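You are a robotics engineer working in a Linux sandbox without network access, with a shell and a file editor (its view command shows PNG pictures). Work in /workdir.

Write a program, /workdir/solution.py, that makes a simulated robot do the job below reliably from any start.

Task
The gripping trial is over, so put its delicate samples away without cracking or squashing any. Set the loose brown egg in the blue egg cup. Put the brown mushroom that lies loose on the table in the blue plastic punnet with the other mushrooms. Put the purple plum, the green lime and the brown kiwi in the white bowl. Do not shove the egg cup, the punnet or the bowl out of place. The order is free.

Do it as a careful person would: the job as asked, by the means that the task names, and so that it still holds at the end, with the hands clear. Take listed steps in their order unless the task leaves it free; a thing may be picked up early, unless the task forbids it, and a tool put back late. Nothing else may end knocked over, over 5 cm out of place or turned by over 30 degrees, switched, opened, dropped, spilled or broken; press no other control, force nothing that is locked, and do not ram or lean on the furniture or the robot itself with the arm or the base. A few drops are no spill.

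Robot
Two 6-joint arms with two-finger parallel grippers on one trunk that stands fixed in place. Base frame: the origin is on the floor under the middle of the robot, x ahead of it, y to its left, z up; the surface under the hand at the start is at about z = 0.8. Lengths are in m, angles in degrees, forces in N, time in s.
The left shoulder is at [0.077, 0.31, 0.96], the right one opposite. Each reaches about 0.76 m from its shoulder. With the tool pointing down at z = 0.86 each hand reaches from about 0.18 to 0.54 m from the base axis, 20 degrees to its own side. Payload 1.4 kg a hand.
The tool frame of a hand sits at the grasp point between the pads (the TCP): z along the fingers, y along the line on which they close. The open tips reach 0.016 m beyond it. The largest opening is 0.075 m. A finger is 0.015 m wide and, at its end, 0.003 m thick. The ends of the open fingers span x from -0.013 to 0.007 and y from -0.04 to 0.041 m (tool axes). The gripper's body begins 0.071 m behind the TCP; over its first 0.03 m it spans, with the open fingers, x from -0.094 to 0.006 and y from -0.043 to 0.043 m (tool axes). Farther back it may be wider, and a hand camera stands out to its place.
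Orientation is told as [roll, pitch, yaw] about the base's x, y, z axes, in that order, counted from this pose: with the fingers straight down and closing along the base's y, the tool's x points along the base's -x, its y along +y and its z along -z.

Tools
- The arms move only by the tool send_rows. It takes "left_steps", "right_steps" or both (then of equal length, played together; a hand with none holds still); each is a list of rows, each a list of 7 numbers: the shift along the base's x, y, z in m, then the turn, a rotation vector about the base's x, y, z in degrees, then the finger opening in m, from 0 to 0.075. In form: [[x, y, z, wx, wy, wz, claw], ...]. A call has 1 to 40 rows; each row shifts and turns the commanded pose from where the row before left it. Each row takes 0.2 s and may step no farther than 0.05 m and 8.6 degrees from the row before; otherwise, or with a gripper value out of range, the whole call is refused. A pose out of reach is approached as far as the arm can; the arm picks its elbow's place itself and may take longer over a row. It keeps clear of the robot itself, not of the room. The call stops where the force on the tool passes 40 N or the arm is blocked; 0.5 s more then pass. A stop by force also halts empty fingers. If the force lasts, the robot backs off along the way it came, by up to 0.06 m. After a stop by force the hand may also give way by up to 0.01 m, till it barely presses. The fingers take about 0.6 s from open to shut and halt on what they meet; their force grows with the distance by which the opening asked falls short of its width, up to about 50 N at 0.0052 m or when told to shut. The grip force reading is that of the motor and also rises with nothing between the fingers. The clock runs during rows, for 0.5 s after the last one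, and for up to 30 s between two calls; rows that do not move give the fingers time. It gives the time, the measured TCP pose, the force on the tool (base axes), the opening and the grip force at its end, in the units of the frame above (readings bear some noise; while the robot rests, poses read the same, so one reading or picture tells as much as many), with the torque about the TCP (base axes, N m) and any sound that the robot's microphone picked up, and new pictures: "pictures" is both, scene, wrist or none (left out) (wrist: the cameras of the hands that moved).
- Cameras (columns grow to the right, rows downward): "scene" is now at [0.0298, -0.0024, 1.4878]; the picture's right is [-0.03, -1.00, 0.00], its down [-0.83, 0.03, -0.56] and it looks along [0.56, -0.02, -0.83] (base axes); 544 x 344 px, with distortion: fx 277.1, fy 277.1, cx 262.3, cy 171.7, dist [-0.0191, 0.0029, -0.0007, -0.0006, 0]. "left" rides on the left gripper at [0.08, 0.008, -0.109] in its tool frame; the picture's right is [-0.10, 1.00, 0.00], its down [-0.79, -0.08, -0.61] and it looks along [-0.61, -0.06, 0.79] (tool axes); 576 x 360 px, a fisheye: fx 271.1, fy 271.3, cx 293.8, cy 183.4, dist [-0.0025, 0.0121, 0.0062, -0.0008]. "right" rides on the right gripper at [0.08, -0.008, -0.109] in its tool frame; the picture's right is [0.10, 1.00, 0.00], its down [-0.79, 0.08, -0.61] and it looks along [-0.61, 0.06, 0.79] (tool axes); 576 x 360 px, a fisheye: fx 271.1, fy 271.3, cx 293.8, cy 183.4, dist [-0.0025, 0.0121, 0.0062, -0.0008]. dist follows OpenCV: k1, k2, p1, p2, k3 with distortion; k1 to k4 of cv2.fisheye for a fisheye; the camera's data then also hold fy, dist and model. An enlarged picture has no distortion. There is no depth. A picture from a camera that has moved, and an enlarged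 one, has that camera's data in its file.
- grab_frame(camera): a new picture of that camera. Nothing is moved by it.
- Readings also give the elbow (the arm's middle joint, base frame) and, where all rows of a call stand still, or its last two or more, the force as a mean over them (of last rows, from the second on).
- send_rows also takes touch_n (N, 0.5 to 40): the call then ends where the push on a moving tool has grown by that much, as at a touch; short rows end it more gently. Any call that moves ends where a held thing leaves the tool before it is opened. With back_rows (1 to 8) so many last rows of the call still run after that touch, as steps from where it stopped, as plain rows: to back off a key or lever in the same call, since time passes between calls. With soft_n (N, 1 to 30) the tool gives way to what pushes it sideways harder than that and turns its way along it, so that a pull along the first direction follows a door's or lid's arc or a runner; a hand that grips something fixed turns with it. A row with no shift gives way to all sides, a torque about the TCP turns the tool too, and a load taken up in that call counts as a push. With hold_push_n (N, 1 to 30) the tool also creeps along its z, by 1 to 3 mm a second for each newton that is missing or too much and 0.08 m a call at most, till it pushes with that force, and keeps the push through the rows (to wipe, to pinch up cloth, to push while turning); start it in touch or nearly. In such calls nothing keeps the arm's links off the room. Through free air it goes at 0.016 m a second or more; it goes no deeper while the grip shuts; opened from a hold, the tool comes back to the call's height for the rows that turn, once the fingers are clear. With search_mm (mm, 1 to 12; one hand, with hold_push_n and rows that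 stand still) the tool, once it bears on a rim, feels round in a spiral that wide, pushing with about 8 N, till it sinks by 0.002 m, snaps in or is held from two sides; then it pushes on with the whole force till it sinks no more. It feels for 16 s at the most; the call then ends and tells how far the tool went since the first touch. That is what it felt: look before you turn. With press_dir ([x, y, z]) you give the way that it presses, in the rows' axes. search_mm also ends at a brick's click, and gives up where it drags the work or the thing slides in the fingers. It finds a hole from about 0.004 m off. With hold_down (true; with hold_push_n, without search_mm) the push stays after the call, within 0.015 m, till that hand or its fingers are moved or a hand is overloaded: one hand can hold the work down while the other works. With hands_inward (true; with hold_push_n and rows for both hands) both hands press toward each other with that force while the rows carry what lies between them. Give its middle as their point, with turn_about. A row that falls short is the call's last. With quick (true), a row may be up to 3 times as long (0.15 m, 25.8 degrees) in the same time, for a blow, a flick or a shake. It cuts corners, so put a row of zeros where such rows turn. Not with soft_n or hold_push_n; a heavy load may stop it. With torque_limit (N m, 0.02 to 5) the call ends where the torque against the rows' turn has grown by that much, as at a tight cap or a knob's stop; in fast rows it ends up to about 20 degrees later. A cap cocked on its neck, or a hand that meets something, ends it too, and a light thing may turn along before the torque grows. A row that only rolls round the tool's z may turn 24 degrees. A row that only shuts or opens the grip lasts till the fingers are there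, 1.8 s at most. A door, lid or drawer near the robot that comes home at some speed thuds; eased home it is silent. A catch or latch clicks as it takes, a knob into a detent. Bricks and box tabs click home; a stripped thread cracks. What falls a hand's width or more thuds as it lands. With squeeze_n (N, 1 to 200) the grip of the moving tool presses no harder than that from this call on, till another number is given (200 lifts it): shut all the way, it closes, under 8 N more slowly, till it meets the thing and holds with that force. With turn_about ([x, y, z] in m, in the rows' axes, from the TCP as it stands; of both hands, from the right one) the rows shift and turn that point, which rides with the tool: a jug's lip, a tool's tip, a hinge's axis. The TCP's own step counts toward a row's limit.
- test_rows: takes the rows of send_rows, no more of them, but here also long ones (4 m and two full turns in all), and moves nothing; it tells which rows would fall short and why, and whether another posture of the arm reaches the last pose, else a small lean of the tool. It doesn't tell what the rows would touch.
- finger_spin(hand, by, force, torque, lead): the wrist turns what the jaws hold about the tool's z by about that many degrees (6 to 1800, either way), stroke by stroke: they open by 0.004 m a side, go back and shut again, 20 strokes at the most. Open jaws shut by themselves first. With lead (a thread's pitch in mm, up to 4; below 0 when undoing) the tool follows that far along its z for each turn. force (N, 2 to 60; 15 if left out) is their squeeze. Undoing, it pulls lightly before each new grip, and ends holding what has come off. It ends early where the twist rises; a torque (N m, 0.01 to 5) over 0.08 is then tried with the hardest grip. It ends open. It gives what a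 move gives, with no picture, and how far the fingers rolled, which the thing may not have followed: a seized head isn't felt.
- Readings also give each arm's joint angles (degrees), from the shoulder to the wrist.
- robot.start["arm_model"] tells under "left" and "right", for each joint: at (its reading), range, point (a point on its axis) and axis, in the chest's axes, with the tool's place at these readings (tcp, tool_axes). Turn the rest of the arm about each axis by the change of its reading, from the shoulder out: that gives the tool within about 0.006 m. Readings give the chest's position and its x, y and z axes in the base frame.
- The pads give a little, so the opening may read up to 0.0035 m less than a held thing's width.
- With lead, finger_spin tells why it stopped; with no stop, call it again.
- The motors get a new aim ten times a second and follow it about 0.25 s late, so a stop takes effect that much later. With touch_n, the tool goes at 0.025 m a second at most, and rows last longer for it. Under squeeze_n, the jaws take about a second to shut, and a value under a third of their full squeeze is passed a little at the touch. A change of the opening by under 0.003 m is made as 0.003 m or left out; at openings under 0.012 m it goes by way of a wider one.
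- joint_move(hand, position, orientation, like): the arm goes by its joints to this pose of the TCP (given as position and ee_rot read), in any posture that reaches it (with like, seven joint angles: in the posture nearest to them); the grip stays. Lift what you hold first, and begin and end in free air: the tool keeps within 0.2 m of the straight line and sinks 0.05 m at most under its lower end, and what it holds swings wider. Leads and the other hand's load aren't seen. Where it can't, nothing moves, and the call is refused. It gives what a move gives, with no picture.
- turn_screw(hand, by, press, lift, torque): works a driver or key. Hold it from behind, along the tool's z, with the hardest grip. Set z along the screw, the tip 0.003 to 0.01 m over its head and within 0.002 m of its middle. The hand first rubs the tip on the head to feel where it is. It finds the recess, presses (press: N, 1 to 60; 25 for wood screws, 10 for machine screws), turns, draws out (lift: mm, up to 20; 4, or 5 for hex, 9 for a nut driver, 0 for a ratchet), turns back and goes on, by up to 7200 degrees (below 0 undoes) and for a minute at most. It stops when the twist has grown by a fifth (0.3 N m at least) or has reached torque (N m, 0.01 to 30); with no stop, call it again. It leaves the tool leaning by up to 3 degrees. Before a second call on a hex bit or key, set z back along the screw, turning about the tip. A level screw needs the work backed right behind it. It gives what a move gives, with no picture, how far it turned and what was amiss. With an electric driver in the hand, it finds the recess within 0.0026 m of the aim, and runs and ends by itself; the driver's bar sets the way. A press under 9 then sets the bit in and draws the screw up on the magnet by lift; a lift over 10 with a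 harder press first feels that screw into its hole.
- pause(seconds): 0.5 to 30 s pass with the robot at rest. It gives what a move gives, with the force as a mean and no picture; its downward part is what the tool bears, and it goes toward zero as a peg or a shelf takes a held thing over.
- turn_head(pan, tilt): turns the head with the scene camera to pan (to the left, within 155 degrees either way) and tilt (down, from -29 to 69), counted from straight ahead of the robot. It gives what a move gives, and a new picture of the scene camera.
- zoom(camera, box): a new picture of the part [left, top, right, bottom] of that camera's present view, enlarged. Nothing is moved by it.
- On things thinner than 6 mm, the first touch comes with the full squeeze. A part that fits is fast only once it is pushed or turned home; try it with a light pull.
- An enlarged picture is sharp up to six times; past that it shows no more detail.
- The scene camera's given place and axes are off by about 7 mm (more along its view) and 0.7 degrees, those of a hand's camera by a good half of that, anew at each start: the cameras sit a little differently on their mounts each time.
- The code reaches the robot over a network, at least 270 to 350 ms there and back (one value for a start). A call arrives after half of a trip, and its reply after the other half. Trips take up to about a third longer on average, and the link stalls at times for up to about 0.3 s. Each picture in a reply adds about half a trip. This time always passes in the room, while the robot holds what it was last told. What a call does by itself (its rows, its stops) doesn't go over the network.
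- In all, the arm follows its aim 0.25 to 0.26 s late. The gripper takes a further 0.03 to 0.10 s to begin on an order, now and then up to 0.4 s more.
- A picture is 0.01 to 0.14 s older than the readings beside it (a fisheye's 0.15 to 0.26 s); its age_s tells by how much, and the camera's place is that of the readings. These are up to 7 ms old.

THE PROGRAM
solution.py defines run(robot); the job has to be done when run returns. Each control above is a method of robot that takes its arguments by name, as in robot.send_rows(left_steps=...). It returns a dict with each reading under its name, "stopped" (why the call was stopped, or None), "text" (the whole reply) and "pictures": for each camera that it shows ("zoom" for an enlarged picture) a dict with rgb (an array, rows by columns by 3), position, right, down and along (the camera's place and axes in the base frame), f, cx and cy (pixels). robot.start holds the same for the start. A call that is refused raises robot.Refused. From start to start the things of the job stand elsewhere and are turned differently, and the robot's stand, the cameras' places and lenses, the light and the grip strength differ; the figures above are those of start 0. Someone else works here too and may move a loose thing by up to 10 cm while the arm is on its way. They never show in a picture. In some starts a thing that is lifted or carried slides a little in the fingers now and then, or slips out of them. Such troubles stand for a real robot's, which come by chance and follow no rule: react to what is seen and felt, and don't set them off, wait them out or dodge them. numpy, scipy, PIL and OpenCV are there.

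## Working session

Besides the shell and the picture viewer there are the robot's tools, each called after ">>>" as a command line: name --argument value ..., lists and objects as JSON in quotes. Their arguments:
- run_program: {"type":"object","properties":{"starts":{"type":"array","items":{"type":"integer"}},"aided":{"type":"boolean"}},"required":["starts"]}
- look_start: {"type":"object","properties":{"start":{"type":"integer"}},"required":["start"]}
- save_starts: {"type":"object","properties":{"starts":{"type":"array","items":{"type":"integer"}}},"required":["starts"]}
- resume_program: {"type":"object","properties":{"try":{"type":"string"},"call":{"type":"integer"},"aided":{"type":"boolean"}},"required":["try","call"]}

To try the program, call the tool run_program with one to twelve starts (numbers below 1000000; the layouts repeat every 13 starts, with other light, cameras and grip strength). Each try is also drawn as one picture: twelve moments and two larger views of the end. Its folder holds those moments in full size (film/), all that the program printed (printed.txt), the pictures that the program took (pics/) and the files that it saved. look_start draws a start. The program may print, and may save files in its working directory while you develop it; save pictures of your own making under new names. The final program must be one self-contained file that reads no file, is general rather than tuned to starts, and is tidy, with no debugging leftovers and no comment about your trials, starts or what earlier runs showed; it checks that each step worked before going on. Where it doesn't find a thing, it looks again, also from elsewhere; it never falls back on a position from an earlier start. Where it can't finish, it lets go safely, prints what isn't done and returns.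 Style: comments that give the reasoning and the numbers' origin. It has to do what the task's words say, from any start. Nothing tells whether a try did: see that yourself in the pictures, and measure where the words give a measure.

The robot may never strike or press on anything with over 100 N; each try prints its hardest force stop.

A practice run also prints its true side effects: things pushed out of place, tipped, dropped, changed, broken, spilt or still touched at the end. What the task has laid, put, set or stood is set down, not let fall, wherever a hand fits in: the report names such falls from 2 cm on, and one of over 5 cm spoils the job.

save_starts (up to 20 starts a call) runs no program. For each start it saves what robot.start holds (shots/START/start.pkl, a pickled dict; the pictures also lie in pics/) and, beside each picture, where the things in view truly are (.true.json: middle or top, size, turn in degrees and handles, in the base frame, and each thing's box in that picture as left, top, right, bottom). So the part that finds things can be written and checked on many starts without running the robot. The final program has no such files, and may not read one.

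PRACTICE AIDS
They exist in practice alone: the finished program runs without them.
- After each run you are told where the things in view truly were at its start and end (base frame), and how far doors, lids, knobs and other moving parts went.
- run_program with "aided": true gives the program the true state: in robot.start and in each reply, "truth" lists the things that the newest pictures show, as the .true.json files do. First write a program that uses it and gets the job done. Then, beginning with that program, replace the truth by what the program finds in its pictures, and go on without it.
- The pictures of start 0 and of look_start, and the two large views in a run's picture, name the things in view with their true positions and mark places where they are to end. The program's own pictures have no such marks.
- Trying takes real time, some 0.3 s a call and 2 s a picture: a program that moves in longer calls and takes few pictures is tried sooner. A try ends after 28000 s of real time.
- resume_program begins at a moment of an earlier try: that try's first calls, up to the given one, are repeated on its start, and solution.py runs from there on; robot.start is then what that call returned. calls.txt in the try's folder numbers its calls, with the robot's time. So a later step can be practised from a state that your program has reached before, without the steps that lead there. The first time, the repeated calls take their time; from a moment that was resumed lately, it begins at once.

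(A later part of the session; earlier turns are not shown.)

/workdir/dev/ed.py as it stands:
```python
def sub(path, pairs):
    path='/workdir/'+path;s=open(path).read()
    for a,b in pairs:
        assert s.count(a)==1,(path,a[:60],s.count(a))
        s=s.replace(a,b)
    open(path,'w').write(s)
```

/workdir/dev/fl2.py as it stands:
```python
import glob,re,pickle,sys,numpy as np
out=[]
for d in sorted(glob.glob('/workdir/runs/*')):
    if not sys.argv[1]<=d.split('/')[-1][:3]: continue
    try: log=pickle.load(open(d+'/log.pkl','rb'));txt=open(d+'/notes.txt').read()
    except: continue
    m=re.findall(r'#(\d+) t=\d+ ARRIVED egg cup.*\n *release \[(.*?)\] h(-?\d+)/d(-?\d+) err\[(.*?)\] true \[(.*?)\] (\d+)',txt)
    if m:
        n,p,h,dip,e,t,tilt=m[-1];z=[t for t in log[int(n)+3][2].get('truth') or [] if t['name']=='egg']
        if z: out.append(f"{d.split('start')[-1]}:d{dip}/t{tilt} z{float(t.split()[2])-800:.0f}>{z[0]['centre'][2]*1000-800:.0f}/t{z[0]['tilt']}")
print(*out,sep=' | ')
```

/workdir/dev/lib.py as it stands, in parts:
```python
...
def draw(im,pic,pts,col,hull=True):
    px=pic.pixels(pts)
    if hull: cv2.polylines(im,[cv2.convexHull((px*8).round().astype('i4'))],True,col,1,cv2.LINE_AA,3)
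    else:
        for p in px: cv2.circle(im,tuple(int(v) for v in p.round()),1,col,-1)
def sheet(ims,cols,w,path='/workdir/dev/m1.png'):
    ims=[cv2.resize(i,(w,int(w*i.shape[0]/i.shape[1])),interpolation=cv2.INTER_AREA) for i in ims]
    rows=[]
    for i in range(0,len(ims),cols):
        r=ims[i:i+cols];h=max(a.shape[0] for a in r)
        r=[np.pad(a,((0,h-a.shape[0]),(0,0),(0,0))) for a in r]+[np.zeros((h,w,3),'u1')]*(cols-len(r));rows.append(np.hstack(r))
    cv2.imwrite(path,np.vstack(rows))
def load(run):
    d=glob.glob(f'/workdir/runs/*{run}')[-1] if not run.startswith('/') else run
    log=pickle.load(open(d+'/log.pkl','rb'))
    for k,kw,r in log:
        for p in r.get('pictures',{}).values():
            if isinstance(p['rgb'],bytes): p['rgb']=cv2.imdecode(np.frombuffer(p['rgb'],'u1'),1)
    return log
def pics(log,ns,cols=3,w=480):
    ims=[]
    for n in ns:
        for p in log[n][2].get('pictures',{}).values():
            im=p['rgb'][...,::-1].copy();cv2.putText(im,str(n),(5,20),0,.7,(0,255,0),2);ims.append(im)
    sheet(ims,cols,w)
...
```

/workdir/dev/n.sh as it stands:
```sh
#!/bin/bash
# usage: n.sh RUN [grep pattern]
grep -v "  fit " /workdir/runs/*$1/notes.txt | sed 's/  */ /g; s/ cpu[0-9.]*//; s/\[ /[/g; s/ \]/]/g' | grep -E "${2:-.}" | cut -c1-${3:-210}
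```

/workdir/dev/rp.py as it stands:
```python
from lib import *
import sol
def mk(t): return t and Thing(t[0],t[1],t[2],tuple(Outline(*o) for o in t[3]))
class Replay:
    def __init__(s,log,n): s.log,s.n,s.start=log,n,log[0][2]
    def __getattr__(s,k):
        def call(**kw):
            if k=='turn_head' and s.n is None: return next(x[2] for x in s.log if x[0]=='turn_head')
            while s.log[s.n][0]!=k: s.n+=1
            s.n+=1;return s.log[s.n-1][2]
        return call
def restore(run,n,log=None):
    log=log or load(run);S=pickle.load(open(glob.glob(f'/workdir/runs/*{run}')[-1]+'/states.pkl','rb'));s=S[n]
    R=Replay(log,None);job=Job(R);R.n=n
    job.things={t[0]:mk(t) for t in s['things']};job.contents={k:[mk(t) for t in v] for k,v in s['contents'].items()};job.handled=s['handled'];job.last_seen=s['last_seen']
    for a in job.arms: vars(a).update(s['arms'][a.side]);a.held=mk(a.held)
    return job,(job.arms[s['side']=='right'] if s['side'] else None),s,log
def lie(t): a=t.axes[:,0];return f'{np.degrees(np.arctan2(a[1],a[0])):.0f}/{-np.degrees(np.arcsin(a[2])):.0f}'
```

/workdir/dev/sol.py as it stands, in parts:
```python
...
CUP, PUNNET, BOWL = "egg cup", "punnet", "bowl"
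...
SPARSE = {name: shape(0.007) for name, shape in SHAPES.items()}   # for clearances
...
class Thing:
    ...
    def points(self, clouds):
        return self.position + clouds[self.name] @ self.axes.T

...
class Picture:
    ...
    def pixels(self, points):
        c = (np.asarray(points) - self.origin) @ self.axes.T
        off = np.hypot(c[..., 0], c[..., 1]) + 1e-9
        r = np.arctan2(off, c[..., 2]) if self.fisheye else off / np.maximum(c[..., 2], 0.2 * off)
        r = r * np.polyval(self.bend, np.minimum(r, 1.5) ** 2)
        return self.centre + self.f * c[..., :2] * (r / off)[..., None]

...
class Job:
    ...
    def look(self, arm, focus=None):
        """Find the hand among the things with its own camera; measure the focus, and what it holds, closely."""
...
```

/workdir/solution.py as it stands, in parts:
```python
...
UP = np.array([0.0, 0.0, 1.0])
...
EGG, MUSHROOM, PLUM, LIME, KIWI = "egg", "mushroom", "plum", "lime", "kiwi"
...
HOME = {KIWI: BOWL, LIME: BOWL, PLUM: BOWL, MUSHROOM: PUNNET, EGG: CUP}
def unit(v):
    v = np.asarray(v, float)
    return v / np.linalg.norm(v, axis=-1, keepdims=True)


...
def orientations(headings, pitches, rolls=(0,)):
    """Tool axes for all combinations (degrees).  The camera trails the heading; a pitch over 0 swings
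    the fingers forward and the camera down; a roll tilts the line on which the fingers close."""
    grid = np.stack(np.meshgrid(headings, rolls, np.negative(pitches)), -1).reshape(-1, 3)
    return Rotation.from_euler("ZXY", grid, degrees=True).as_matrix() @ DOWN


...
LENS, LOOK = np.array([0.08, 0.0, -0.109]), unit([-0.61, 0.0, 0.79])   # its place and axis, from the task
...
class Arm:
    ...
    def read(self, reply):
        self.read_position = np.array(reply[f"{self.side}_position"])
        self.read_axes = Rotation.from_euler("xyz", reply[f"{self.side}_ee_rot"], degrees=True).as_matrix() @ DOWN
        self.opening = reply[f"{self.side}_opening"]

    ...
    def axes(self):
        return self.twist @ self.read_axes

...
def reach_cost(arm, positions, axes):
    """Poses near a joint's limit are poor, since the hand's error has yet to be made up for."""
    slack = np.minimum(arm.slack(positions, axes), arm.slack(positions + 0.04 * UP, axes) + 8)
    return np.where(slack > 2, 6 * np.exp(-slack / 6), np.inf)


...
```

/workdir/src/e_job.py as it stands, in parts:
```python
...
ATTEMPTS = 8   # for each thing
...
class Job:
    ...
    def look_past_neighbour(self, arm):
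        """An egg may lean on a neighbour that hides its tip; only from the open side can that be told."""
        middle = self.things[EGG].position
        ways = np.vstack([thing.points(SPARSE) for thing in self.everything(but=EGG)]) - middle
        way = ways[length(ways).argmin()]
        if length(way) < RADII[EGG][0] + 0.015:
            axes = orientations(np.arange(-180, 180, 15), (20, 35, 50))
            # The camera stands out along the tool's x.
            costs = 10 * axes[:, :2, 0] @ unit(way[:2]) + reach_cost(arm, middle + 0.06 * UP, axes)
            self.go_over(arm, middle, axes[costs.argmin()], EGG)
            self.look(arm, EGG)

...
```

```bash
cd /workdir/dev; cat tail.py; cat build.py; cat ../src/c_arm.py
```

```text
# ======== development only ========
import pickle, time, traceback
np.set_printoptions(precision=1, suppress=True, linewidth=170)
_run = run
LOG, TXT, CAP = [], [], 420
def note(*a): TXT.append(' '.join(str(x) for x in a))
_NM={'egg':EGG,'egg cup':CUP,'brown mushroom':MUSHROOM,'mushroom punnet':PUNNET,'plum':PLUM,'cereal bowl':BOWL,'lime':LIME,'kiwi':KIWI}
class Rec:
    def __init__(s, robot): s.r, s.start, s.Refused, s.truth, s.t, s.n = robot, robot.start, robot.Refused, {}, 0, 0; LOG.append(('start', {}, robot.start))
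    def __getattr__(s, k):
        def call(**kw):
            if s.n > CAP: raise KeyboardInterrupt('too many calls')
            r = getattr(s.r, k)(**kw); LOG.append((k, kw, r)); s.t = r.get('time', s.t); s.n += 1
            for t in r.get('truth') or []:
                if t['name'] in _NM and t['centre'][0] < 0.95: s.truth[_NM[t['name']]] = t
            return r
        return call
def hpr(R):
    e = Rotation.from_matrix(R @ DOWN.T).as_euler('ZXY', degrees=True); return np.array([e[0], -e[2], e[1]]).round(0)
def _wrap(cls, name, after):
    f = getattr(cls, name)
    def g(self, *a, **k):
        t = time.process_time()
        try: r = f(self, *a, **k)
        except Setback as e: note(f'#{getattr(self.robot, "n", 0)} !', name, e); raise
        after(self, a, r, time.process_time() - t); return r
    setattr(cls, name, g)
def _true(j, n):
    t = j.robot.truth.get(n)
    if t is None: return None
    p = np.array(t['centre'])
    if n in VESSELS: p[2] = TABLE
    if n == MUSHROOM: p[2] += 0.0048
    return p
def _err(j, t):
    p = _true(j, t.name); return '' if p is None else f'err{(t.position - p) * 1000}'
def _lie(t): a = t.axes[:, 0]; return f'h{np.degrees(np.arctan2(a[1], a[0])):.0f}/d{-np.degrees(np.arcsin(a[2])):.0f}'
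SAID = {}
def _survey(j, a, r, dt):
    note(f'#{j.robot.n} t={j.robot.t:.0f} SURVEY cpu{dt:.1f} done', sorted(j.done()), {k: len(v) for k, v in j.contents.items()})
    for t in j.everything():
        if t.name in j.things and length(SAID.get(t.name, 0) - t.position) > 1e-4: SAID[t.name] = t.position; note('     ', t.name, t.position * 1000, _lie(t), _err(j, t))
def _look(j, a, r, dt):
    arm, f = a[0], (a[1:] or [None])[0]
    s = f'#{j.robot.n} t={j.robot.t:.0f} look {arm.side} {f} cpu{dt:.1f} at{arm.position * 1000}{hpr(arm.axes)} shift{arm.shift * 1000} twist{turn_between(np.eye(3), arm.twist)}'
    if f: s += f' {_lie(j.things[f])} {_err(j, j.things[f])}'
    if arm.held: s += f' held{arm.held.position * 1000} {_err(j, arm.held.out_of(arm.position, arm.axes))}'
    note(s)
_fit, TWICE = fit, []
def fit(things, *a):
    r = _fit(things, *a)
    if len(a) > 1 and (TWICE.append(0) or len(TWICE) % 2 == 0): note('        fit', ' '.join(f'{t.name[:5]}:{len(t.outlines[0].rays)}/{m * 1000:.1f}/{length(t.position - g.position) * 1000:.0f}' for t, g, m in zip(r.things, things, r.misses)))
    return r
_wrap(Job, 'survey', _survey); _wrap(Job, 'look', _look)
def _appr(j, a, r, dt):
    arm = a[0]
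    note(f'#{j.robot.n} t={j.robot.t:.0f} ARRIVED {a[1]} cpu{dt:.1f} at{arm.position * 1000}{hpr(arm.axes)}')
    if VERBOSE: j.robot.grab_frame(camera=arm.side)
    if arm.held:
        h = arm.held.out_of(arm.position, arm.axes); note('      release', h.position * 1000, _lie(h), _err(j, h), 'true', _true(j, h.name) is not None and _true(j, h.name) * 1000, j.robot.truth.get(h.name, {}).get('tilt'))
_wrap(Job, 'approach', _appr)
_wrap(Job, 'cost_with', lambda j, a, r, dt: note('   cost', a[0].side, a[1], round(r, 1), f'cpu{dt:.1f}'))
_wrap(Job, 'take', lambda j, a, r, dt: note(f'#{j.robot.n} TOOK', a[1], 'opening', a[0].opening, 'held', a[0].held.position * 1000))
_step = Job.step
def step(j):
    try: return _step(j)
    except Setback as e: note('  !! step', e); raise
    except Exception: note(traceback.format_exc()); print(traceback.format_exc()[-500:]); raise
Job.step = step
def _insp(j, a, r, dt):
    v = j.things[a[0]]; e = _true(j, a[0]); e = 0 if e is None else v.position - e
    note(f'#{j.robot.n} inspect', a[0], 'hand' if a[1].arm else 'head', len(j.contents[a[0]]), *[f'{t.name}{t.position * 1000}{_err(j, t.out_of(v.position - e, np.eye(3)))}' for t in j.contents[a[0]] if t.name != FILLING])
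_wrap(Job, 'inspect', _insp)
_wrap(Picture, 'vacancy', lambda p, a, r, dt: r > 0.1 and note('      vacancy', 'hand' if p.arm else 'head', a[0].name, round(r, 2)))
VERBOSE = False
def run(robot):
    global VERBOSE
    VERBOSE = 'truth' in robot.start
    t = time.time()
    try: _run(Rec(robot))
    except BaseException: note(traceback.format_exc()); print(traceback.format_exc()[-600:])
    finally:
        note('real', round(time.time() - t))
        for k, kw, r in LOG:
            for p in r.get('pictures', {}).values():
                if isinstance(p['rgb'], np.ndarray): p['rgb'] = cv2.imencode('.png', p['rgb'])[1].tobytes()
        pickle.dump(LOG, open('log.pkl', 'wb')); open('notes.txt', 'w').write('\n'.join(TXT) + '\n')
        pickle.dump(STATES, open('states.pkl', 'wb'))
STATES = {}
def _plain(t): return t and (t.name, t.position, t.axes, [(o.origin, o.rays, o.blur, o.traced) for o in t.outlines])
def _snap(name):
    f = getattr(Job, name)
    def g(j, *a):
        STATES[j.robot.n + 1] = dict(call=name, side=a and a[0].side, focus=(a[1:] or [None])[0], things=[_plain(t) for t in j.things.values()],
            contents={k: [_plain(t) for t in v] for k, v in j.contents.items()}, handled=set(j.handled), last_seen=dict(j.last_seen), truth=dict(j.robot.truth),
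            arms={m.side: {**{k: v for k, v in vars(m).items() if k not in ('robot', 'kinematics', 'taken')}, 'held': _plain(m.held)} for m in j.arms})
        return f(j, *a)
    setattr(Job, name, g)
_snap('look'); _snap('survey')
import glob,sys
src=''.join(open(f).read() for f in sorted(glob.glob('/workdir/src/[a-y]_*.py')))
if sys.argv[1:]!=['clean']: src+=open('/workdir/dev/tail.py').read()
open('/workdir/solution.py','w').write(src);compile(src,'s','exec')


# ---------------------------------------------------------------------------------------------------
# Moving
# ---------------------------------------------------------------------------------------------------

ROW_TIME = 0.2
FAST, CARRY, SLOW = 0.20, 0.11, 0.05   # top speeds in m/s: empty, loaded, and close to things
TURN_RATE = 190                        # degrees that count as one metre; keeps FAST rows under 8.6 degrees
PLAY = np.array([0.2, 0.75, 0.5, 0.35, 0.35, 0.3])   # degrees by which each joint stops short of its aim, as measured
LEAST_BEND = 24   # degrees, costing 12 mm of reach: at a straighter elbow, friction can read as a force over 40 N
SQUEEZE = 6.0                          # N: holds the kiwi's weight several times over, and soft food dents at 7
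TILT_DOUBT = 0.07                      # radians by which the hand may be turned unnoticed, about the TCP


class Kinematics:
    """Closed-form joints of an arm: a turn, three parallel hinges, a sideways hinge and a roll."""

    def __init__(self, model, chest):
        point, axis = np.array(model["point"]) + chest, np.array(model["axis"])
        wrist = point[6] + axis[6] * ((point[5] - point[6]) @ axis[6])
        self.base = np.array([*point[0, :2], point[1, 2]])
        self.offset = length(point[1, :2] - point[0, :2])
        self.upper, self.fore = length(point[3] - point[1]), length(point[4] - point[3])
        self.neck = length(wrist - point[4])
        self.tool = np.array(model["tool_axes"]) @ (np.array(model["tcp"]) + chest - wrist)
        # The elbow's reading where the arm is stretched.
        self.kink = model["at"][3] - np.degrees(np.arccos(unit(point[3] - point[1]) @ unit(point[4] - point[3])))
        # The turn is kept to the front.
        low, high = np.array(model["range"], float).T
        self.low = np.array([-100, low[1], self.kink + LEAST_BEND, low[4], low[5] - 90, low[6]])
        self.high = np.array([100, high[1], high[3], high[4], high[5] - 90, high[6]])

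    def joints(self, position, axes, drawn_in=False):
        """Angles in degrees; `drawn_in` takes too far a pose towards the shoulder, at its own height."""
        wrist = position - axes @ self.tool - self.base
        swing = np.arctan2(wrist[..., 1], wrist[..., 0])
        out = np.stack([np.cos(swing), np.sin(swing), 0 * swing], -1)
        x, z = axes[..., 0], axes[..., 2]
        side = np.arcsin(np.clip((z * np.cross(UP, out)).sum(-1), -1, 1))
        lean = np.arctan2((z * out).sum(-1), z[..., 2]) % (2 * np.pi)
        far = length(wrist[..., :2]) - self.offset - self.neck * np.sin(lean)
        high = wrist[..., 2] - self.neck * np.cos(lean)
        if drawn_in:
            span = abs(self.upper + self.fore * np.exp(1j * np.radians(self.low[2] - self.kink)))
            far = np.minimum(far, np.sqrt(np.maximum(span ** 2 - high ** 2, 0)))
        cosine = (far ** 2 + high ** 2 - self.upper ** 2 - self.fore ** 2) / (2 * self.upper * self.fore)
        bend = np.arccos(np.clip(cosine, -1, 1))
        shoulder = np.arctan2(far, high) - np.arctan2(self.fore * np.sin(bend), self.upper + self.fore * np.cos(bend))
        unrolled = np.cos(lean)[..., None] * out - np.sin(lean)[..., None] * UP
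        roll = np.arctan2((x * np.cross(z, unrolled)).sum(-1), (x * unrolled).sum(-1))
        elbow = bend + np.radians(self.kink)
        return np.degrees(np.stack([swing, shoulder, elbow, lean - shoulder - elbow, side, roll], -1))

    def nearest(self, position, axes):
        """Joints for poses that may be out of reach.  Where the wrist cannot bend down that far, the fingers
        lean forward about the TCP; the robot itself would break off the call there."""
        for _ in range(8):
            joints = self.joints(position, axes, drawn_in=True)
            swing, excess = np.radians(joints[..., :1]), np.maximum(joints[..., 3:4] + 1.5 - self.high[3], 0)
            hinge = np.sin(swing) * [1, 0, 0] - np.cos(swing) * [0, 1, 0]
            axes = Rotation.from_rotvec(0.5 * excess * hinge, degrees=True).as_matrix() @ axes
        return joints

    def poses(self, joints):
        swing, shoulder, elbow, pitch, side, roll = np.radians(joints).T[..., None]
        out = np.hstack([np.cos(swing), np.sin(swing), 0 * swing])

        def leaning(angle):
            return np.sin(angle) * out + np.cos(angle) * UP

        lean = shoulder + elbow + pitch
        wrist = (self.base + self.offset * out + self.upper * leaning(shoulder)
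                 + self.fore * leaning(shoulder + elbow - np.radians(self.kink)) + self.neck * leaning(lean))
        z, unrolled = np.cos(side) * leaning(lean) + np.sin(side) * np.cross(UP, out), leaning(lean + np.pi / 2)
        x = np.cos(roll) * unrolled + np.sin(roll) * np.cross(z, unrolled)
        axes = np.stack([x, np.cross(z, x), z], -1)
        return wrist + axes @ self.tool, axes


class Arm:
    """One arm.  `position` and `axes` are where the tool is believed to be: the readings, corrected by
    the `shift` and `twist` that its camera has last found."""

    def __init__(self, robot, side, wood):
        self.robot, self.side, self.sign = robot, side, 1 if side == "left" else -1
        self.kinematics = Kinematics(robot.start["arm_model"][side], np.array(robot.start["chest position"]))
        self.shift, self.twist, self.mount = np.zeros(3), np.eye(3), np.zeros(3)
        self.located_at = None   # the reading at which shift and twist were found
        self.lead = np.zeros(6)  # degrees by which the joints' aims are ahead of their readings
        self.claw = OPEN
        self.held = None         # the Thing between the fingers, in the tool frame
        self.taken = None        # how it lay on the table, and the reading (position, axes) at which it was taken
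        self.broken = set()      # names of things that were heard to break
        self.parked = False
        self.read(robot.start)
        picture = Picture(robot.start["pictures"][side], wood, self, ANY_CAMERA)
        self.mount, self.wood = camera_mount(picture, self), picture.wood

    def read(self, reply):
        self.read_position = np.array(reply[f"{self.side}_position"])
        self.read_axes = Rotation.from_euler("xyz", reply[f"{self.side}_ee_rot"], degrees=True).as_matrix() @ DOWN
        self.opening = reply[f"{self.side}_opening"]

    @property
    def position(self):
        return self.read_position + self.shift

    @property
    def axes(self):
        return self.twist @ self.read_axes

    def joints(self, position, axes):
        return self.kinematics.joints(position - self.shift, self.twist.T @ axes)

    def nearest(self, position, axes):
        return self.kinematics.nearest(position - self.shift, self.twist.T @ axes)

    def slack(self, position, axes):
        """Degrees that the tightest joint has left at these poses."""
        joints = self.joints(position, axes)
        return np.minimum(joints - self.kinematics.low, self.kinematics.high - joints).min(-1)

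    def doubt(self):
        """Spread of the believed pose.  It grows on the way from where the camera last found the hand, up to
        the scene camera's error plus the arm's (12 mm), and the task's 2 to 6 degrees."""
        share = 1.0
        if self.located_at is not None:
            position, axes = self.located_at
            way = length(self.read_position - position) + length(turn_between(axes, self.read_axes)) / TURN_RATE
            share = min(0.7, 0.2 + way)
        return share * np.array([0.012, 0.012, 0.008, 0.06, 0.06, 0.06])

    def shape(self):
        """Points of the hand and of what it holds, in the tool frame."""
        hand = hand_shape(self.opening)
        return np.vstack([hand, self.held.points(SPARSE)]) if self.held else hand

    def view(self, positions, axes, points):
        """For each position, the share of the points that the camera sees past the fingers and their load."""
        rays = unit((points - positions[:, None]) @ axes - LENS)
        shape = self.shape()
        # The shape's points lie about 4 degrees apart, and the picture reaches 38 degrees from its middle.
        hidden = (rays @ unit(shape[shape[:, 2] > -0.07] - LENS).T).max(-1) > np.cos(np.radians(2.5))
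        return (~hidden & (rays @ LOOK > np.cos(np.radians(35)))).mean(1)

    def send(self, rows, **options):
        # A row may step 0.05 m and 8.6 degrees, and a call may have 40 rows.
        parts = 1 + np.maximum(length(rows[:, :3]) / 0.049, length(rows[:, 3:]) / 8.5).astype(int)
        rows = np.repeat(rows / parts[:, None], parts, 0)
        for first in range(0, len(rows), 40):
            steps = [[*map(float, row), float(self.claw)] for row in rows[first:first + 40]]
            self.parked = False
            reply = self.robot.send_rows(**{f"{self.side}_steps": steps}, **options)
            self.read(reply)
            if self.taken and "crash" in reply.get("heard", ""):
                self.broken.add(self.taken[0].name)
            if stop := reply["stopped"] or "":
                self.lead = np.zeros(6)   # a stop puts the aim on the reading
            if "force" in stop:   # in case it was friction that the arm felt
                self.kinematics.low[2] = min(self.kinematics.low[2] + 5, self.kinematics.kink + LEAST_BEND + 15)
            # Every sample is over 35 mm thick, so fingers that are closer than 25 mm have lost it.
            if self.held and (self.opening < 0.025 or "left the tool" in stop):
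                name, self.held = self.held.name, None
                raise Setback(f"the {name} slipped out of the fingers")
            if stop:
                raise Setback(f"the {self.side} arm {stop}")

    def follow(self, positions, axes, speed):
        """Go along a finely sampled path from the present pose, easing in and out.

        Through friction each joint trails its aim, so the aim leads by that play, on the side to which the
        joint is moving.  Left alone, a change of direction would cost the tool up to 15 mm.
        """
        way = np.maximum(length(np.diff(positions, axis=0)), length(turn_between(axes[:-1], axes[1:])) / TURN_RATE)
        way = np.concatenate([[0], np.cumsum(way + 1e-9)])
        t = np.linspace(0, 1, 2 + int(1.5 * way[-1] / (speed * ROW_TIME)))   # the easing peaks at 1.5 times the mean
        picks = np.interp(t * t * (3 - 2 * t) * way[-1], way, np.arange(len(way))).round().astype(int)
        joints, leads = self.nearest(positions[picks], axes[picks]), [self.lead]
        joints[0] = self.joints(self.position, self.axes)
        for step in np.diff(joints, axis=0):
            leads.append(np.clip(leads[-1] + 6 * step, -PLAY, PLAY))
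        positions, axes = self.kinematics.poses(joints + leads)
        self.lead = leads[-1]
        self.send(np.hstack([np.diff(positions, axis=0), turn_between(axes[:-1], axes[1:])]))
        # What a joint falls short is partly chance, and partly more lead than was reckoned with.
        self.lead = self.lead + np.clip(0.4 * (joints[-1] - self.joints(self.position, self.axes)), -PLAY, PLAY)

    def line(self, position, axes=None, speed=SLOW, early=1):
        """Go straight to a pose; with `early` > 1, make the turn and the level part of the way first."""
        t = np.linspace(0, 1, 400)[:, None]
        ahead = 1 - (1 - t) ** early
        turning = turn_between(self.axes, self.axes if axes is None else axes)
        self.follow(self.position + np.hstack([ahead, ahead, t]) * (position - self.position),
                    Rotation.from_rotvec(ahead * turning, degrees=True).as_matrix() @ self.axes, speed)

    def descend(self, position, axes, within):
        """Come down on a pose, and make up for what the joints leave of the way.

        If that brings the hand no lower, it has landed: more would only make the soft wrist give way sideways.
        """
        self.line(position, axes, early=8)
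        for _ in range(3):
            excess = self.position - position
            if length(excess) < within:
                return
            self.line(position)
            if excess[2] > 0.002 and (self.position - position)[2] > 0.75 * excess[2]:
                break
        if length((self.position - position) / [0.008, 0.008, 0.012]) > 1:
            raise Setback(f"the {self.side} hand does not get to its place")

    def height_over(self, level, axes):
        """The TCP's height at which all of the hand and its load stays above a level."""
        shape = self.shape()
        return level - (axes[..., 2, :] @ shape.T - TILT_DOUBT * length(shape)).min(-1)

    def rise(self, level, speed=CARRY):
        """Go straight up over a level.  After pressing on something, the first try only takes the push off."""
        for _ in range(3):
            missing = self.height_over(level, self.axes) - self.position[2]
            if missing < 0.008:
                return
            self.line(self.position + missing * UP, speed=SLOW if self.held else speed)

    def travel(self, position, axes, level):
        """Go to a far pose by the joints, so that it stays in reach, and pass over all that is below the level."""
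        self.rise(level)
        start, goal = self.joints(self.position, self.axes), self.nearest(position, axes)
        positions, turned = self.kinematics.poses(np.linspace(start, goal, 800))
        positions, turned = positions + self.shift, self.twist @ turned
        lift = np.maximum(self.height_over(level, turned) - positions[:, 2], 0)
        positions[:, 2] += np.maximum(lift - np.linspace(lift[0], lift[-1], len(lift)), 0)
        self.follow(positions, turned, CARRY if self.held else FAST)

    def park(self, level):
        """Swing out to the side, where the arm hides nothing of the table from the head."""
        if not self.parked:
            axes = self.twist @ orientations([55 * self.sign], [12])[0]
            self.travel(self.shift + [0.26, 0.62 * self.sign, 0.98], axes, level)
            self.parked = True

    def fingers(self, claw):
        self.claw = claw
        self.send(np.zeros((1, 6)), squeeze_n=SQUEEZE)
```

```bash
cd /workdir/dev; cat > t.py <<'E'
from rp import *
log=load('029_start141')
print([(i,k,kw.get('camera')) for i,(k,kw,r) in enumerate(log) if 115<i<163 and r.get('pictures')])
pics(log,[i for i,(k,kw,r) in enumerate(log) if 121<i<163 and k=='zoom'],4,400)
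E
python t.py
```

```text
[(119, 'turn_head', None), (120, 'zoom', 'scene'), (121, 'zoom', 'scene'), (123, 'grab_frame', 'left'), (124, 'zoom', 'left'), (125, 'grab_frame', 'scene'), (127, 'grab_frame', 'left'), (128, 'zoom', 'left'), (129, 'grab_frame', 'scene'), (131, 'grab_frame', 'left'), (132, 'zoom', 'left'), (133, 'grab_frame', 'scene'), (138, 'grab_frame', 'left'), (143, 'grab_frame', 'left'), (144, 'zoom', 'left'), (146, 'grab_frame', 'left'), (147, 'zoom', 'left'), (149, 'grab_frame', 'left'), (150, 'zoom', 'left'), (155, 'grab_frame', 'left'), (159, 'turn_head', None), (160, 'zoom', 'scene'), (161, 'zoom', 'scene'), (162, 'zoom', 'scene')]
```

View /workdir/dev/m1.png

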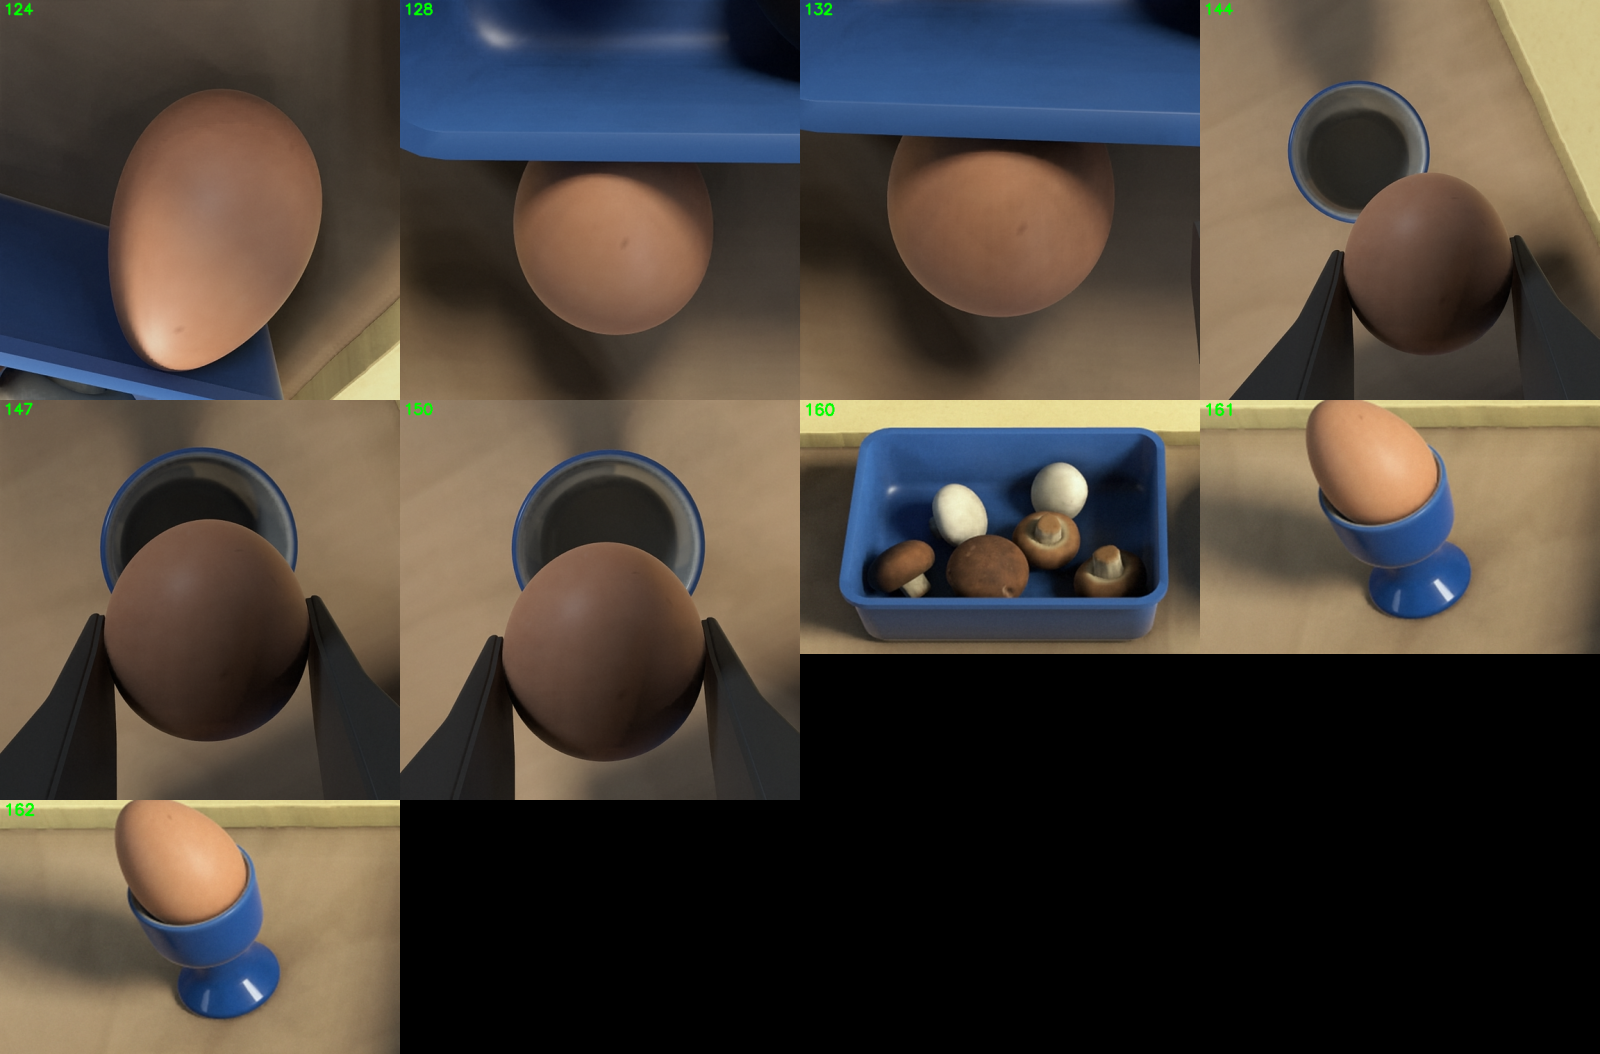

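```bash
cd /workdir/dev; cp -r ../src ../keep/src029; cat > t.py <<'E'
from ed import sub
sub('src/e_job.py',[('''        """An egg may lean on a neighbour that hides its tip; only from the open side can that be told."""''',
'''        """An egg may lean on a neighbour.  The looks before a grip are all along the egg, where a lean hardly
        shows; this one is from across it, and a little from the open side so that its tip is not hidden."""'''),
('''            costs = 10 * axes[:, :2, 0] @ unit(way[:2]) + reach_cost(arm, middle + 0.06 * UP, axes)''',
'''            aside = unit(axes[:, :2, 0]) @ unit(way[:2]) + 0.3
            costs = 20 * aside ** 2 - 5 * axes[:, 2, 0] ** 2 + reach_cost(arm, middle + 0.06 * UP, axes)''')])
E
python t.py; cat > build.py <<'E'
import glob,sys
src=''.join(open(f).read() for f in sorted(glob.glob('/workdir/src/[a-y]_*.py')))
if sys.argv[1:]!=['clean']: src+=open('/workdir/dev/tail.py').read()
if sys.argv[1:]==['egg']: src+='''
_init = Job.__init__
def init(j, r):
    _init(j, r); j.attempts.update({n: ATTEMPTS for n in HOME if n != EGG})
Job.__init__ = init
'''
open('/workdir/solution.py','w').write(src);compile(src,'s','exec')
E
python - <<'E'
from lib import *
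for p in (20,35,50):
    a=orientations([0],[p])[0];print(p,a[:,0],a@LENS*1000,a@LOOK*100)
E
```

```text
20 [-0.9  0.  -0.3] [-112.5    0.    75.1] [ 84.5   0.  -53.5]
35 [-0.8  0.  -0.6] [-128.1    0.    43.4] [ 95.5   0.  -29.8]
50 [-0.6  0.  -0.8] [-134.9    0.     8.8] [99.9  0.  -4.1]
```

```bash
cd /workdir/dev; cat > t.py <<'E'
from ed import sub
sub('src/e_job.py',[('''            aside = unit(axes[:, :2, 0]) @ unit(way[:2]) + 0.3
            costs = 20 * aside ** 2 - 5 * axes[:, 2, 0] ** 2 + reach_cost(arm, middle + 0.06 * UP, axes)''',
'''            costs = (20 * (unit(axes[:, :2, 0]) @ unit(way[:2]) + 0.3) ** 2
                     + reach_cost(arm, middle + 0.06 * UP, axes))''')])
E
python t.py; python build.py egg
```

```text
(no output)
```

>>> run_program --starts '[141,180,154,193,76,167]' --aided true

```text
start 141: the program ran to its end; ended at 79 s after 53 calls; force stops 0; side effects: none; picture: runs/030_start141/film.png
truly, at the start (base frame, m): egg middle [0.613, 0.182, 0.825], turned -68.0 degrees; egg cup middle [0.6, 0.29, 0.831], turned 50.0 degrees; brown mushroom middle [0.474, 0.111, 0.819], turned -130.0 degrees; mushroom punnet middle [0.588, 0.069, 0.825], turned -90.0 degrees; plum middle [0.561, -0.411, 0.827]; cereal bowl middle [0.578, -0.16, 0.834], turned -90.0 degrees; lime middle [0.456, -0.344, 0.824]; kiwi middle [0.448, -0.156, 0.823]; small brown mushroom middle [0.566, 0.132, 0.82], turned 109.0 degrees; white mushroom middle [0.608, 0.104, 0.819], turned 10.0 degrees; small brown mushroom middle [0.593, 0.045, 0.82], turned 43.0 degrees; small brown mushroom middle [0.562, 0.008, 0.821], turned -50.0 degrees; white mushroom middle [0.63, 0.039, 0.818], turned -133.0 degrees
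truly, at the end (base frame, m): egg middle [0.599, 0.29, 0.868], turned -67.0 degrees; egg cup middle [0.6, 0.29, 0.831], turned 50.0 degrees; brown mushroom middle [0.474, 0.111, 0.819], turned -130.0 degrees; mushroom punnet middle [0.588, 0.068, 0.825], turned -90.0 degrees; plum middle [0.561, -0.411, 0.827]; cereal bowl middle [0.578, -0.16, 0.834], turned -90.0 degrees; lime middle [0.456, -0.344, 0.824]; kiwi middle [0.448, -0.156, 0.823]; force gauge middle [0.511, -0.93, 1.042], slid to -0.0 (shut 0.0, open 0.065)
truly, parts that move: force gauge slides from 0 (shut) to 65 (open) mm: -0 at the start, -0 to -0 on the way, -0 at the end
NOT DONE: the kiwi has not been set in the bowl
NOT DONE: the lime has not been set in the bowl
NOT DONE: the plum has not been set in the bowl
NOT DONE: the mushroom has not been set in the punnet
the egg is in the egg cup

start 180: the program ran to its end; ended at 76 s after 50 calls; force stops 0; side effects: none; picture: runs/030_start180/film.png
truly, at the start (base frame, m): egg middle [0.613, 0.182, 0.825], turned -68.0 degrees; egg cup middle [0.6, 0.29, 0.831], turned 50.0 degrees; brown mushroom middle [0.474, 0.111, 0.819], turned -130.0 degrees; mushroom punnet middle [0.588, 0.069, 0.825], turned -90.0 degrees; plum middle [0.561, -0.411, 0.827]; cereal bowl middle [0.578, -0.16, 0.834], turned -90.0 degrees; lime middle [0.456, -0.344, 0.824]; kiwi middle [0.448, -0.156, 0.823]; small brown mushroom middle [0.566, 0.132, 0.82], turned 109.0 degrees; white mushroom middle [0.608, 0.104, 0.819], turned 10.0 degrees; small brown mushroom middle [0.593, 0.045, 0.82], turned 43.0 degrees; small brown mushroom middle [0.562, 0.008, 0.821], turned -50.0 degrees; white mushroom middle [0.63, 0.039, 0.818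], turned -133.0 degrees
truly, at the end (base frame, m): egg middle [0.6, 0.29, 0.87], turned -58.0 degrees; egg cup middle [0.601, 0.29, 0.831], turned 49.0 degrees; brown mushroom middle [0.474, 0.111, 0.819], turned -130.0 degrees; mushroom punnet middle [0.588, 0.068, 0.825], turned -90.0 degrees; plum middle [0.561, -0.411, 0.827]; cereal bowl middle [0.578, -0.16, 0.834], turned -90.0 degrees; lime middle [0.456, -0.344, 0.824]; kiwi middle [0.448, -0.156, 0.823]
truly, parts that move: force gauge slides from 0 (shut) to 65 (open) mm: -0 at the start, -0 to -0 on the way, -0 at the end
NOT DONE: the kiwi has not been set in the bowl
NOT DONE: the lime has not been set in the bowl
NOT DONE: the plum has not been set in the bowl
NOT DONE: the mushroom has not been set in the punnet
the egg is in the egg cup

start 154: the program ran to its end; ended at 81 s after 53 calls; force stops 0; side effects: none; picture: runs/030_start154/film.png
truly, at the start (base frame, m): egg middle [0.613, 0.182, 0.825], turned -68.0 degrees; egg cup middle [0.6, 0.29, 0.831], turned 50.0 degrees; brown mushroom middle [0.474, 0.111, 0.819], turned -130.0 degrees; mushroom punnet middle [0.588, 0.069, 0.825], turned -90.0 degrees; plum middle [0.561, -0.411, 0.827]; cereal bowl middle [0.578, -0.16, 0.834], turned -90.0 degrees; lime middle [0.456, -0.344, 0.824]; kiwi middle [0.448, -0.156, 0.823]; small brown mushroom middle [0.566, 0.132, 0.82], turned 109.0 degrees; white mushroom middle [0.608, 0.104, 0.819], turned 10.0 degrees; small brown mushroom middle [0.593, 0.045, 0.82], turned 43.0 degrees; small brown mushroom middle [0.562, 0.008, 0.821], turned -50.0 degrees; white mushroom middle [0.63, 0.039, 0.818], turned -133.0 degrees
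truly, at the end (base frame, m): egg middle [0.602, 0.289, 0.869], turned -76.0 degrees; egg cup middle [0.6, 0.289, 0.831], turned 49.0 degrees; brown mushroom middle [0.474, 0.111, 0.819], turned -130.0 degrees; mushroom punnet middle [0.588, 0.068, 0.825], turned -90.0 degrees; plum middle [0.561, -0.411, 0.827]; cereal bowl middle [0.578, -0.16, 0.834], turned -90.0 degrees; lime middle [0.456, -0.344, 0.824]; kiwi middle [0.448, -0.156, 0.823]; force gauge middle [0.511, -0.93, 1.042], slid to -0.0 (shut 0.0, open 0.065)
truly, parts that move: force gauge slides from 0 (shut) to 65 (open) mm: -0 at the start, -0 to -0 on the way, -0 at the end
NOT DONE: the kiwi has not been set in the bowl
NOT DONE: the lime has not been set in the bowl
NOT DONE: the plum has not been set in the bowl
NOT DONE: the mushroom has not been set in the punnet
the egg is in the egg cup

start 193: the program ran to its end; ended at 113 s after 69 calls; force stops 0; side effects: none; picture: runs/030_start193/film.png
truly, at the start (base frame, m): egg middle [0.613, 0.182, 0.825], turned -68.0 degrees; egg cup middle [0.6, 0.29, 0.831], turned 50.0 degrees; brown mushroom middle [0.474, 0.111, 0.819], turned -130.0 degrees; mushroom punnet middle [0.588, 0.069, 0.825], turned -90.0 degrees; plum middle [0.561, -0.411, 0.827]; cereal bowl middle [0.578, -0.16, 0.834], turned -90.0 degrees; lime middle [0.456, -0.344, 0.824]; kiwi middle [0.448, -0.156, 0.823]; small brown mushroom middle [0.566, 0.132, 0.82], turned 109.0 degrees; white mushroom middle [0.608, 0.104, 0.819], turned 10.0 degrees; small brown mushroom middle [0.593, 0.045, 0.82], turned 43.0 degrees; small brown mushroom middle [0.562, 0.008, 0.821], turned -50.0 degrees; white mushroom middle [0.63, 0.039,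 0.818], turned -133.0 degrees
truly, at the end (base frame, m): egg middle [0.554, 0.268, 0.87], turned -30.0 degrees; egg cup middle [0.553, 0.268, 0.831], turned 47.0 degrees; brown mushroom middle [0.474, 0.111, 0.819], turned -130.0 degrees; mushroom punnet middle [0.588, 0.068, 0.825], turned -90.0 degrees; plum middle [0.561, -0.411, 0.827]; cereal bowl middle [0.578, -0.16, 0.834], turned -90.0 degrees; lime middle [0.456, -0.344, 0.824]; kiwi middle [0.448, -0.156, 0.823]; force gauge middle [0.511, -0.93, 1.042], slid to -0.0 (shut 0.0, open 0.065)
truly, parts that move: force gauge slides from 0 (shut) to 65 (open) mm: -0 at the start, -0 to -0 on the way, -0 at the end
the egg cup is not where it was; looking again
NOT DONE: the kiwi has not been set in the bowl
NOT DONE: the lime has not been set in the bowl
NOT DONE: the plum has not been set in the bowl
NOT DONE: the mushroom has not been set in the punnet
the egg is in the egg cup

start 76: the program ran to its end; ended at 111 s after 63 calls; force stops 0; side effects: none; picture: runs/030_start76/film.png
truly, at the start (base frame, m): egg middle [0.613, 0.182, 0.825], turned -68.0 degrees; egg cup middle [0.6, 0.29, 0.831], turned 50.0 degrees; brown mushroom middle [0.474, 0.111, 0.819], turned -130.0 degrees; mushroom punnet middle [0.588, 0.069, 0.825], turned -90.0 degrees; plum middle [0.561, -0.411, 0.827]; cereal bowl middle [0.578, -0.16, 0.834], turned -90.0 degrees; lime middle [0.456, -0.344, 0.824]; kiwi middle [0.448, -0.156, 0.823]; small brown mushroom middle [0.566, 0.132, 0.82], turned 109.0 degrees; white mushroom middle [0.608, 0.104, 0.819], turned 10.0 degrees; small brown mushroom middle [0.593, 0.045, 0.82], turned 43.0 degrees; small brown mushroom middle [0.562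, 0.008, 0.821], turned -50.0 degrees; white mushroom middle [0.63, 0.039, 0.818], turned -133.0 degrees
truly, at the end (base frame, m): egg middle [0.606, 0.381, 0.87], turned 74.0 degrees; egg cup middle [0.607, 0.38, 0.831], turned 54.0 degrees; brown mushroom middle [0.474, 0.111, 0.819], turned -130.0 degrees; mushroom punnet middle [0.588, 0.068, 0.825], turned -90.0 degrees; plum middle [0.561, -0.411, 0.827]; cereal bowl middle [0.578, -0.16, 0.834], turned -90.0 degrees; lime middle [0.456, -0.344, 0.824]; kiwi middle [0.448, -0.156, 0.823]; force gauge middle [0.511, -0.93, 1.042], slid to -0.0 (shut 0.0, open 0.065)
truly, parts that move: force gauge slides from 0 (shut) to 65 (open) mm: -0 at the start, -0 to -0 on the way, -0 at the end
the egg cup is not where it was; looking again
NOT DONE: the kiwi has not been set in the bowl
NOT DONE: the lime has not been set in the bowl
NOT DONE: the plum has not been set in the bowl
NOT DONE: the mushroom has not been set in the punnet
the egg is in the egg cup

start 167: the program ran to its end; ended at 91 s after 49 calls; force stops 0; side effects: none; picture: runs/030_start167/film.png
truly, at the start (base frame, m): egg middle [0.613, 0.182, 0.825], turned -68.0 degrees; egg cup middle [0.6, 0.29, 0.831], turned 50.0 degrees; brown mushroom middle [0.474, 0.111, 0.819], turned -130.0 degrees; mushroom punnet middle [0.588, 0.069, 0.825], turned -90.0 degrees; plum middle [0.561, -0.411, 0.827]; cereal bowl middle [0.578, -0.16, 0.834], turned -90.0 degrees; lime middle [0.456, -0.344, 0.824]; kiwi middle [0.448, -0.156, 0.823]; small brown mushroom middle [0.566, 0.132, 0.82], turned 109.0 degrees; white mushroom middle [0.608, 0.104, 0.819], turned 10.0 degrees; small brown mushroom middle [0.593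, 0.045, 0.82], turned 43.0 degrees; small brown mushroom middle [0.562, 0.008, 0.821], turned -50.0 degrees; white mushroom middle [0.63, 0.039, 0.818], turned -133.0 degrees
truly, at the end (base frame, m): egg middle [0.599, 0.291, 0.871], turned 69.0 degrees; egg cup middle [0.599, 0.288, 0.831], turned 49.0 degrees; brown mushroom middle [0.474, 0.111, 0.819], turned -130.0 degrees; mushroom punnet middle [0.588, 0.068, 0.825], turned -90.0 degrees; plum middle [0.561, -0.411, 0.827]; cereal bowl middle [0.578, -0.16, 0.834], turned -90.0 degrees; lime middle [0.456, -0.344, 0.824]; kiwi middle [0.448, -0.156, 0.823]; force gauge middle [0.511, -0.93, 1.042], slid to -0.0 (shut 0.0, open 0.065)
truly, parts that move: force gauge slides from 0 (shut) to 65 (open) mm: -0 at the start, -0 to -0 on the way, -0 at the end
NOT DONE: the kiwi has not been set in the bowl
NOT DONE: the lime has not been set in the bowl
NOT DONE: the plum has not been set in the bowl
NOT DONE: the mushroom has not been set in the punnet
the egg is in the egg cup
```

```bash
cd /workdir/dev; python fl2.py 030; for s in 141 180 154 193 76 167; do echo $s; ./n.sh 030_start$s "look left egg at|TOOK|look left egg cup|release" 300 | sed -E 's/shift\[[^]]*\] twist\[[^]]*\]//; s/ err\[[^]]*\]//g; s/t=[0-9]+ //; s/at\[[^]]*\]//' | tr '\n' ';' | sed 's/look left//g'; echo; done
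```

```text
141:d-81/t8 z79>68/t6 | 154:d-86/t13 z70>69/t13 | 167:d-86/t31 z89>71/t31 | 180:d-82/t12 z86>70/t14 | 193:d-77/t17 z75>70/t12 | 76:d-78/t11 z90>70/t5
141
#21  egg [-30. 45. 1.]  h-95/d-36;#26  egg [87. 2. -12.]  h-99/d-38;#30  egg [95. -5. -6.]  h-103/d-40;#37 TOOK egg opening 0.0423 held [2.4 0. 3.2];#40  egg cup [109. -59. 0.]  h0/d-0 held[2.4 0. 3.2];#44  egg cup [108. -54. 0.]  h0/d-0 held[2.4 0. 3.2]; release [589.9 275.5 876.4] h-172/d-81 true [599. 286. 879.] 8;
180
#21  egg [-15. 45. 3.]  h-94/d-36;#26  egg [97. -3. -7.]  h-98/d-38;#30  egg [100. -5. -6.]  h-100/d-39;#34 TOOK egg opening 0.0419 held [5.4 0. -5.7];#37  egg cup [111. -57. 2.]  h0/d-0 held[5.4 0. -5.7];#41  egg cup [110. -54. -1.]  h0/d-0 held[5.4 0. -5.7]; release [587.7 302.8 886.8] h-161/d-82 true [599. 286. 886.] 12;
154
#21  egg [-15. 45. 2.]  h-93/d-35;#26  egg [87. 2. -13.]  h-100/d-38;#30  egg [90. 0. -13.]  h-99/d-38;#37 TOOK egg opening 0.0425 held [4.6 0. 10.2];#40  egg cup [111. -54. 3.]  h0/d-0 held[6.3 -1.2 12.8];#44  egg cup [110. -54. -1.]  h0/d-0 held[5.5 -1.1 13.4]; release [591.9 295.7 873.1] h-27/d-86 true [602. 289. 870.] 13;
193
#21  egg [-15. 46. 2.]  h-91/d-34;#36  egg [-12. 51. -2.]  h-92/d-34;#40  egg [-81. 52. -3.]  h-99/d-38;#44  egg [-85. 45. 7.]  h-99/d-38;#48  egg [-92. 29. 7.]  h-99/d-38;#54 TOOK egg opening 0.0425 held [-4.2 0. 8.6];#57  egg cup [-32. 67. -1.]  h0/d-0 held[-3.4 -1. 9.1];#61  egg cup [-34. 65. -0.]  h0/d-0 held[-3.2 -1. 10.1]; release [565.2 259.4 873.8] h-37/d-77 true [555. 266. 875.] 17;
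76
#31  egg [-15. 50. -1.]  h-91/d-35;#35  egg [96. -8. -6.]  h-104/d-41;#39  egg [95. -9. -7.]  h-111/d-45;#45 TOOK egg opening 0.0425 held [0.2 0. 8.];#49  egg cup [-112. -50. 6.]  h0/d-0 held[4.3 -1.1 4.2];#52  egg cup [-111. -53. 10.]  h0/d-0 held[4.2 -1.2 4.8]; release [592.2 390.2 883.] h84/d-78 true [608. 384. 890.] 11;
167
#21  egg [-30. 45. 1.]  h-96/d-37;#26  egg [86. 3. -12.]  h-105/d-41;#30  egg [90. -0. -12.]  h-124/d-47;#34 TOOK egg opening 0.0426 held [2.4 0. 0.1];#38  egg cup [-112. -35. 10.]  h0/d-0 held[6.1 1.9 -1.8];#41  egg cup [-112. -30. 9.]  h0/d-0 held[5.2 1.4 -1.3]; release [595.1 287.3 889.3] h170/d-86 true [600. 291. 889.] 31;
```

```bash
cd /workdir/dev; cat > t.py <<'E'
from rp import *
import sys
ims=[]
for run in ('030_start167','030_start76'):
  S=pickle.load(open(glob.glob(f'/workdir/runs/*{run}')[-1]+'/states.pkl','rb'));log=load(run)
  for n in [n for n,s in S.items() if s['focus']=='egg']:
    job,arm,s,log=restore(run,n,log)
    got={}
    osh=sol.sharpened
    def sh(p,t,o,others):
        r=osh(p,t,o,others);got.update(p=p,t=t,o=o,r=r,others=others);return r
    sol.sharpened=sh
    ob=sol.best_lie
    def bl(t,a):
        r=ob(t,a);got['ol']=t.outlines;got['fit']=r;return r
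    sol.best_lie=bl
    try: job.look(arm,'egg')
    except Setback as e: print(e);sol.sharpened=osh;sol.best_lie=ob;continue
    sol.sharpened=osh;sol.best_lie=ob
    p=got['p'];im=p.rgb[...,::-1].astype('u1').copy()
    r=got['r']
    for q in p.pixels(r.origin+r.rays*0.1): cv2.circle(im,tuple(int(v) for v in q.round()),3,(0,255,0) if r.traced else (0,0,255),-1)
    for o in got['others']:
        if o.name==PUNNET: draw(im,p,o.points(SPARSE),(255,255,0))
    ims.append(im);t=got['fit'].things[0]
    print(run,n,lie(t),len(t.outlines),[(len(o.rays),o.traced) for o in got['ol']],round(got['fit'].cost,1))
sheet(ims,4,380)
E
python t.py
```

```text
030_start167 19 -97/-37 2 [(79, True), (48, False)] 10.4
030_start167 24 -105/-41 3 [(67, True), (79, True), (48, False)] 30.4
030_start167 28 -125/-47 4 [(50, True), (67, True), (79, True), (48, False)] 32.2
the egg cup is not where it was
030_start76 29 -91/-35 2 [(80, True), (48, False)] 11.2
030_start76 33 -103/-41 3 [(67, True), (80, True), (48, False)] 22.4
030_start76 37 -111/-45 4 [(70, True), (67, True), (80, True), (48, False)] 32.9
```

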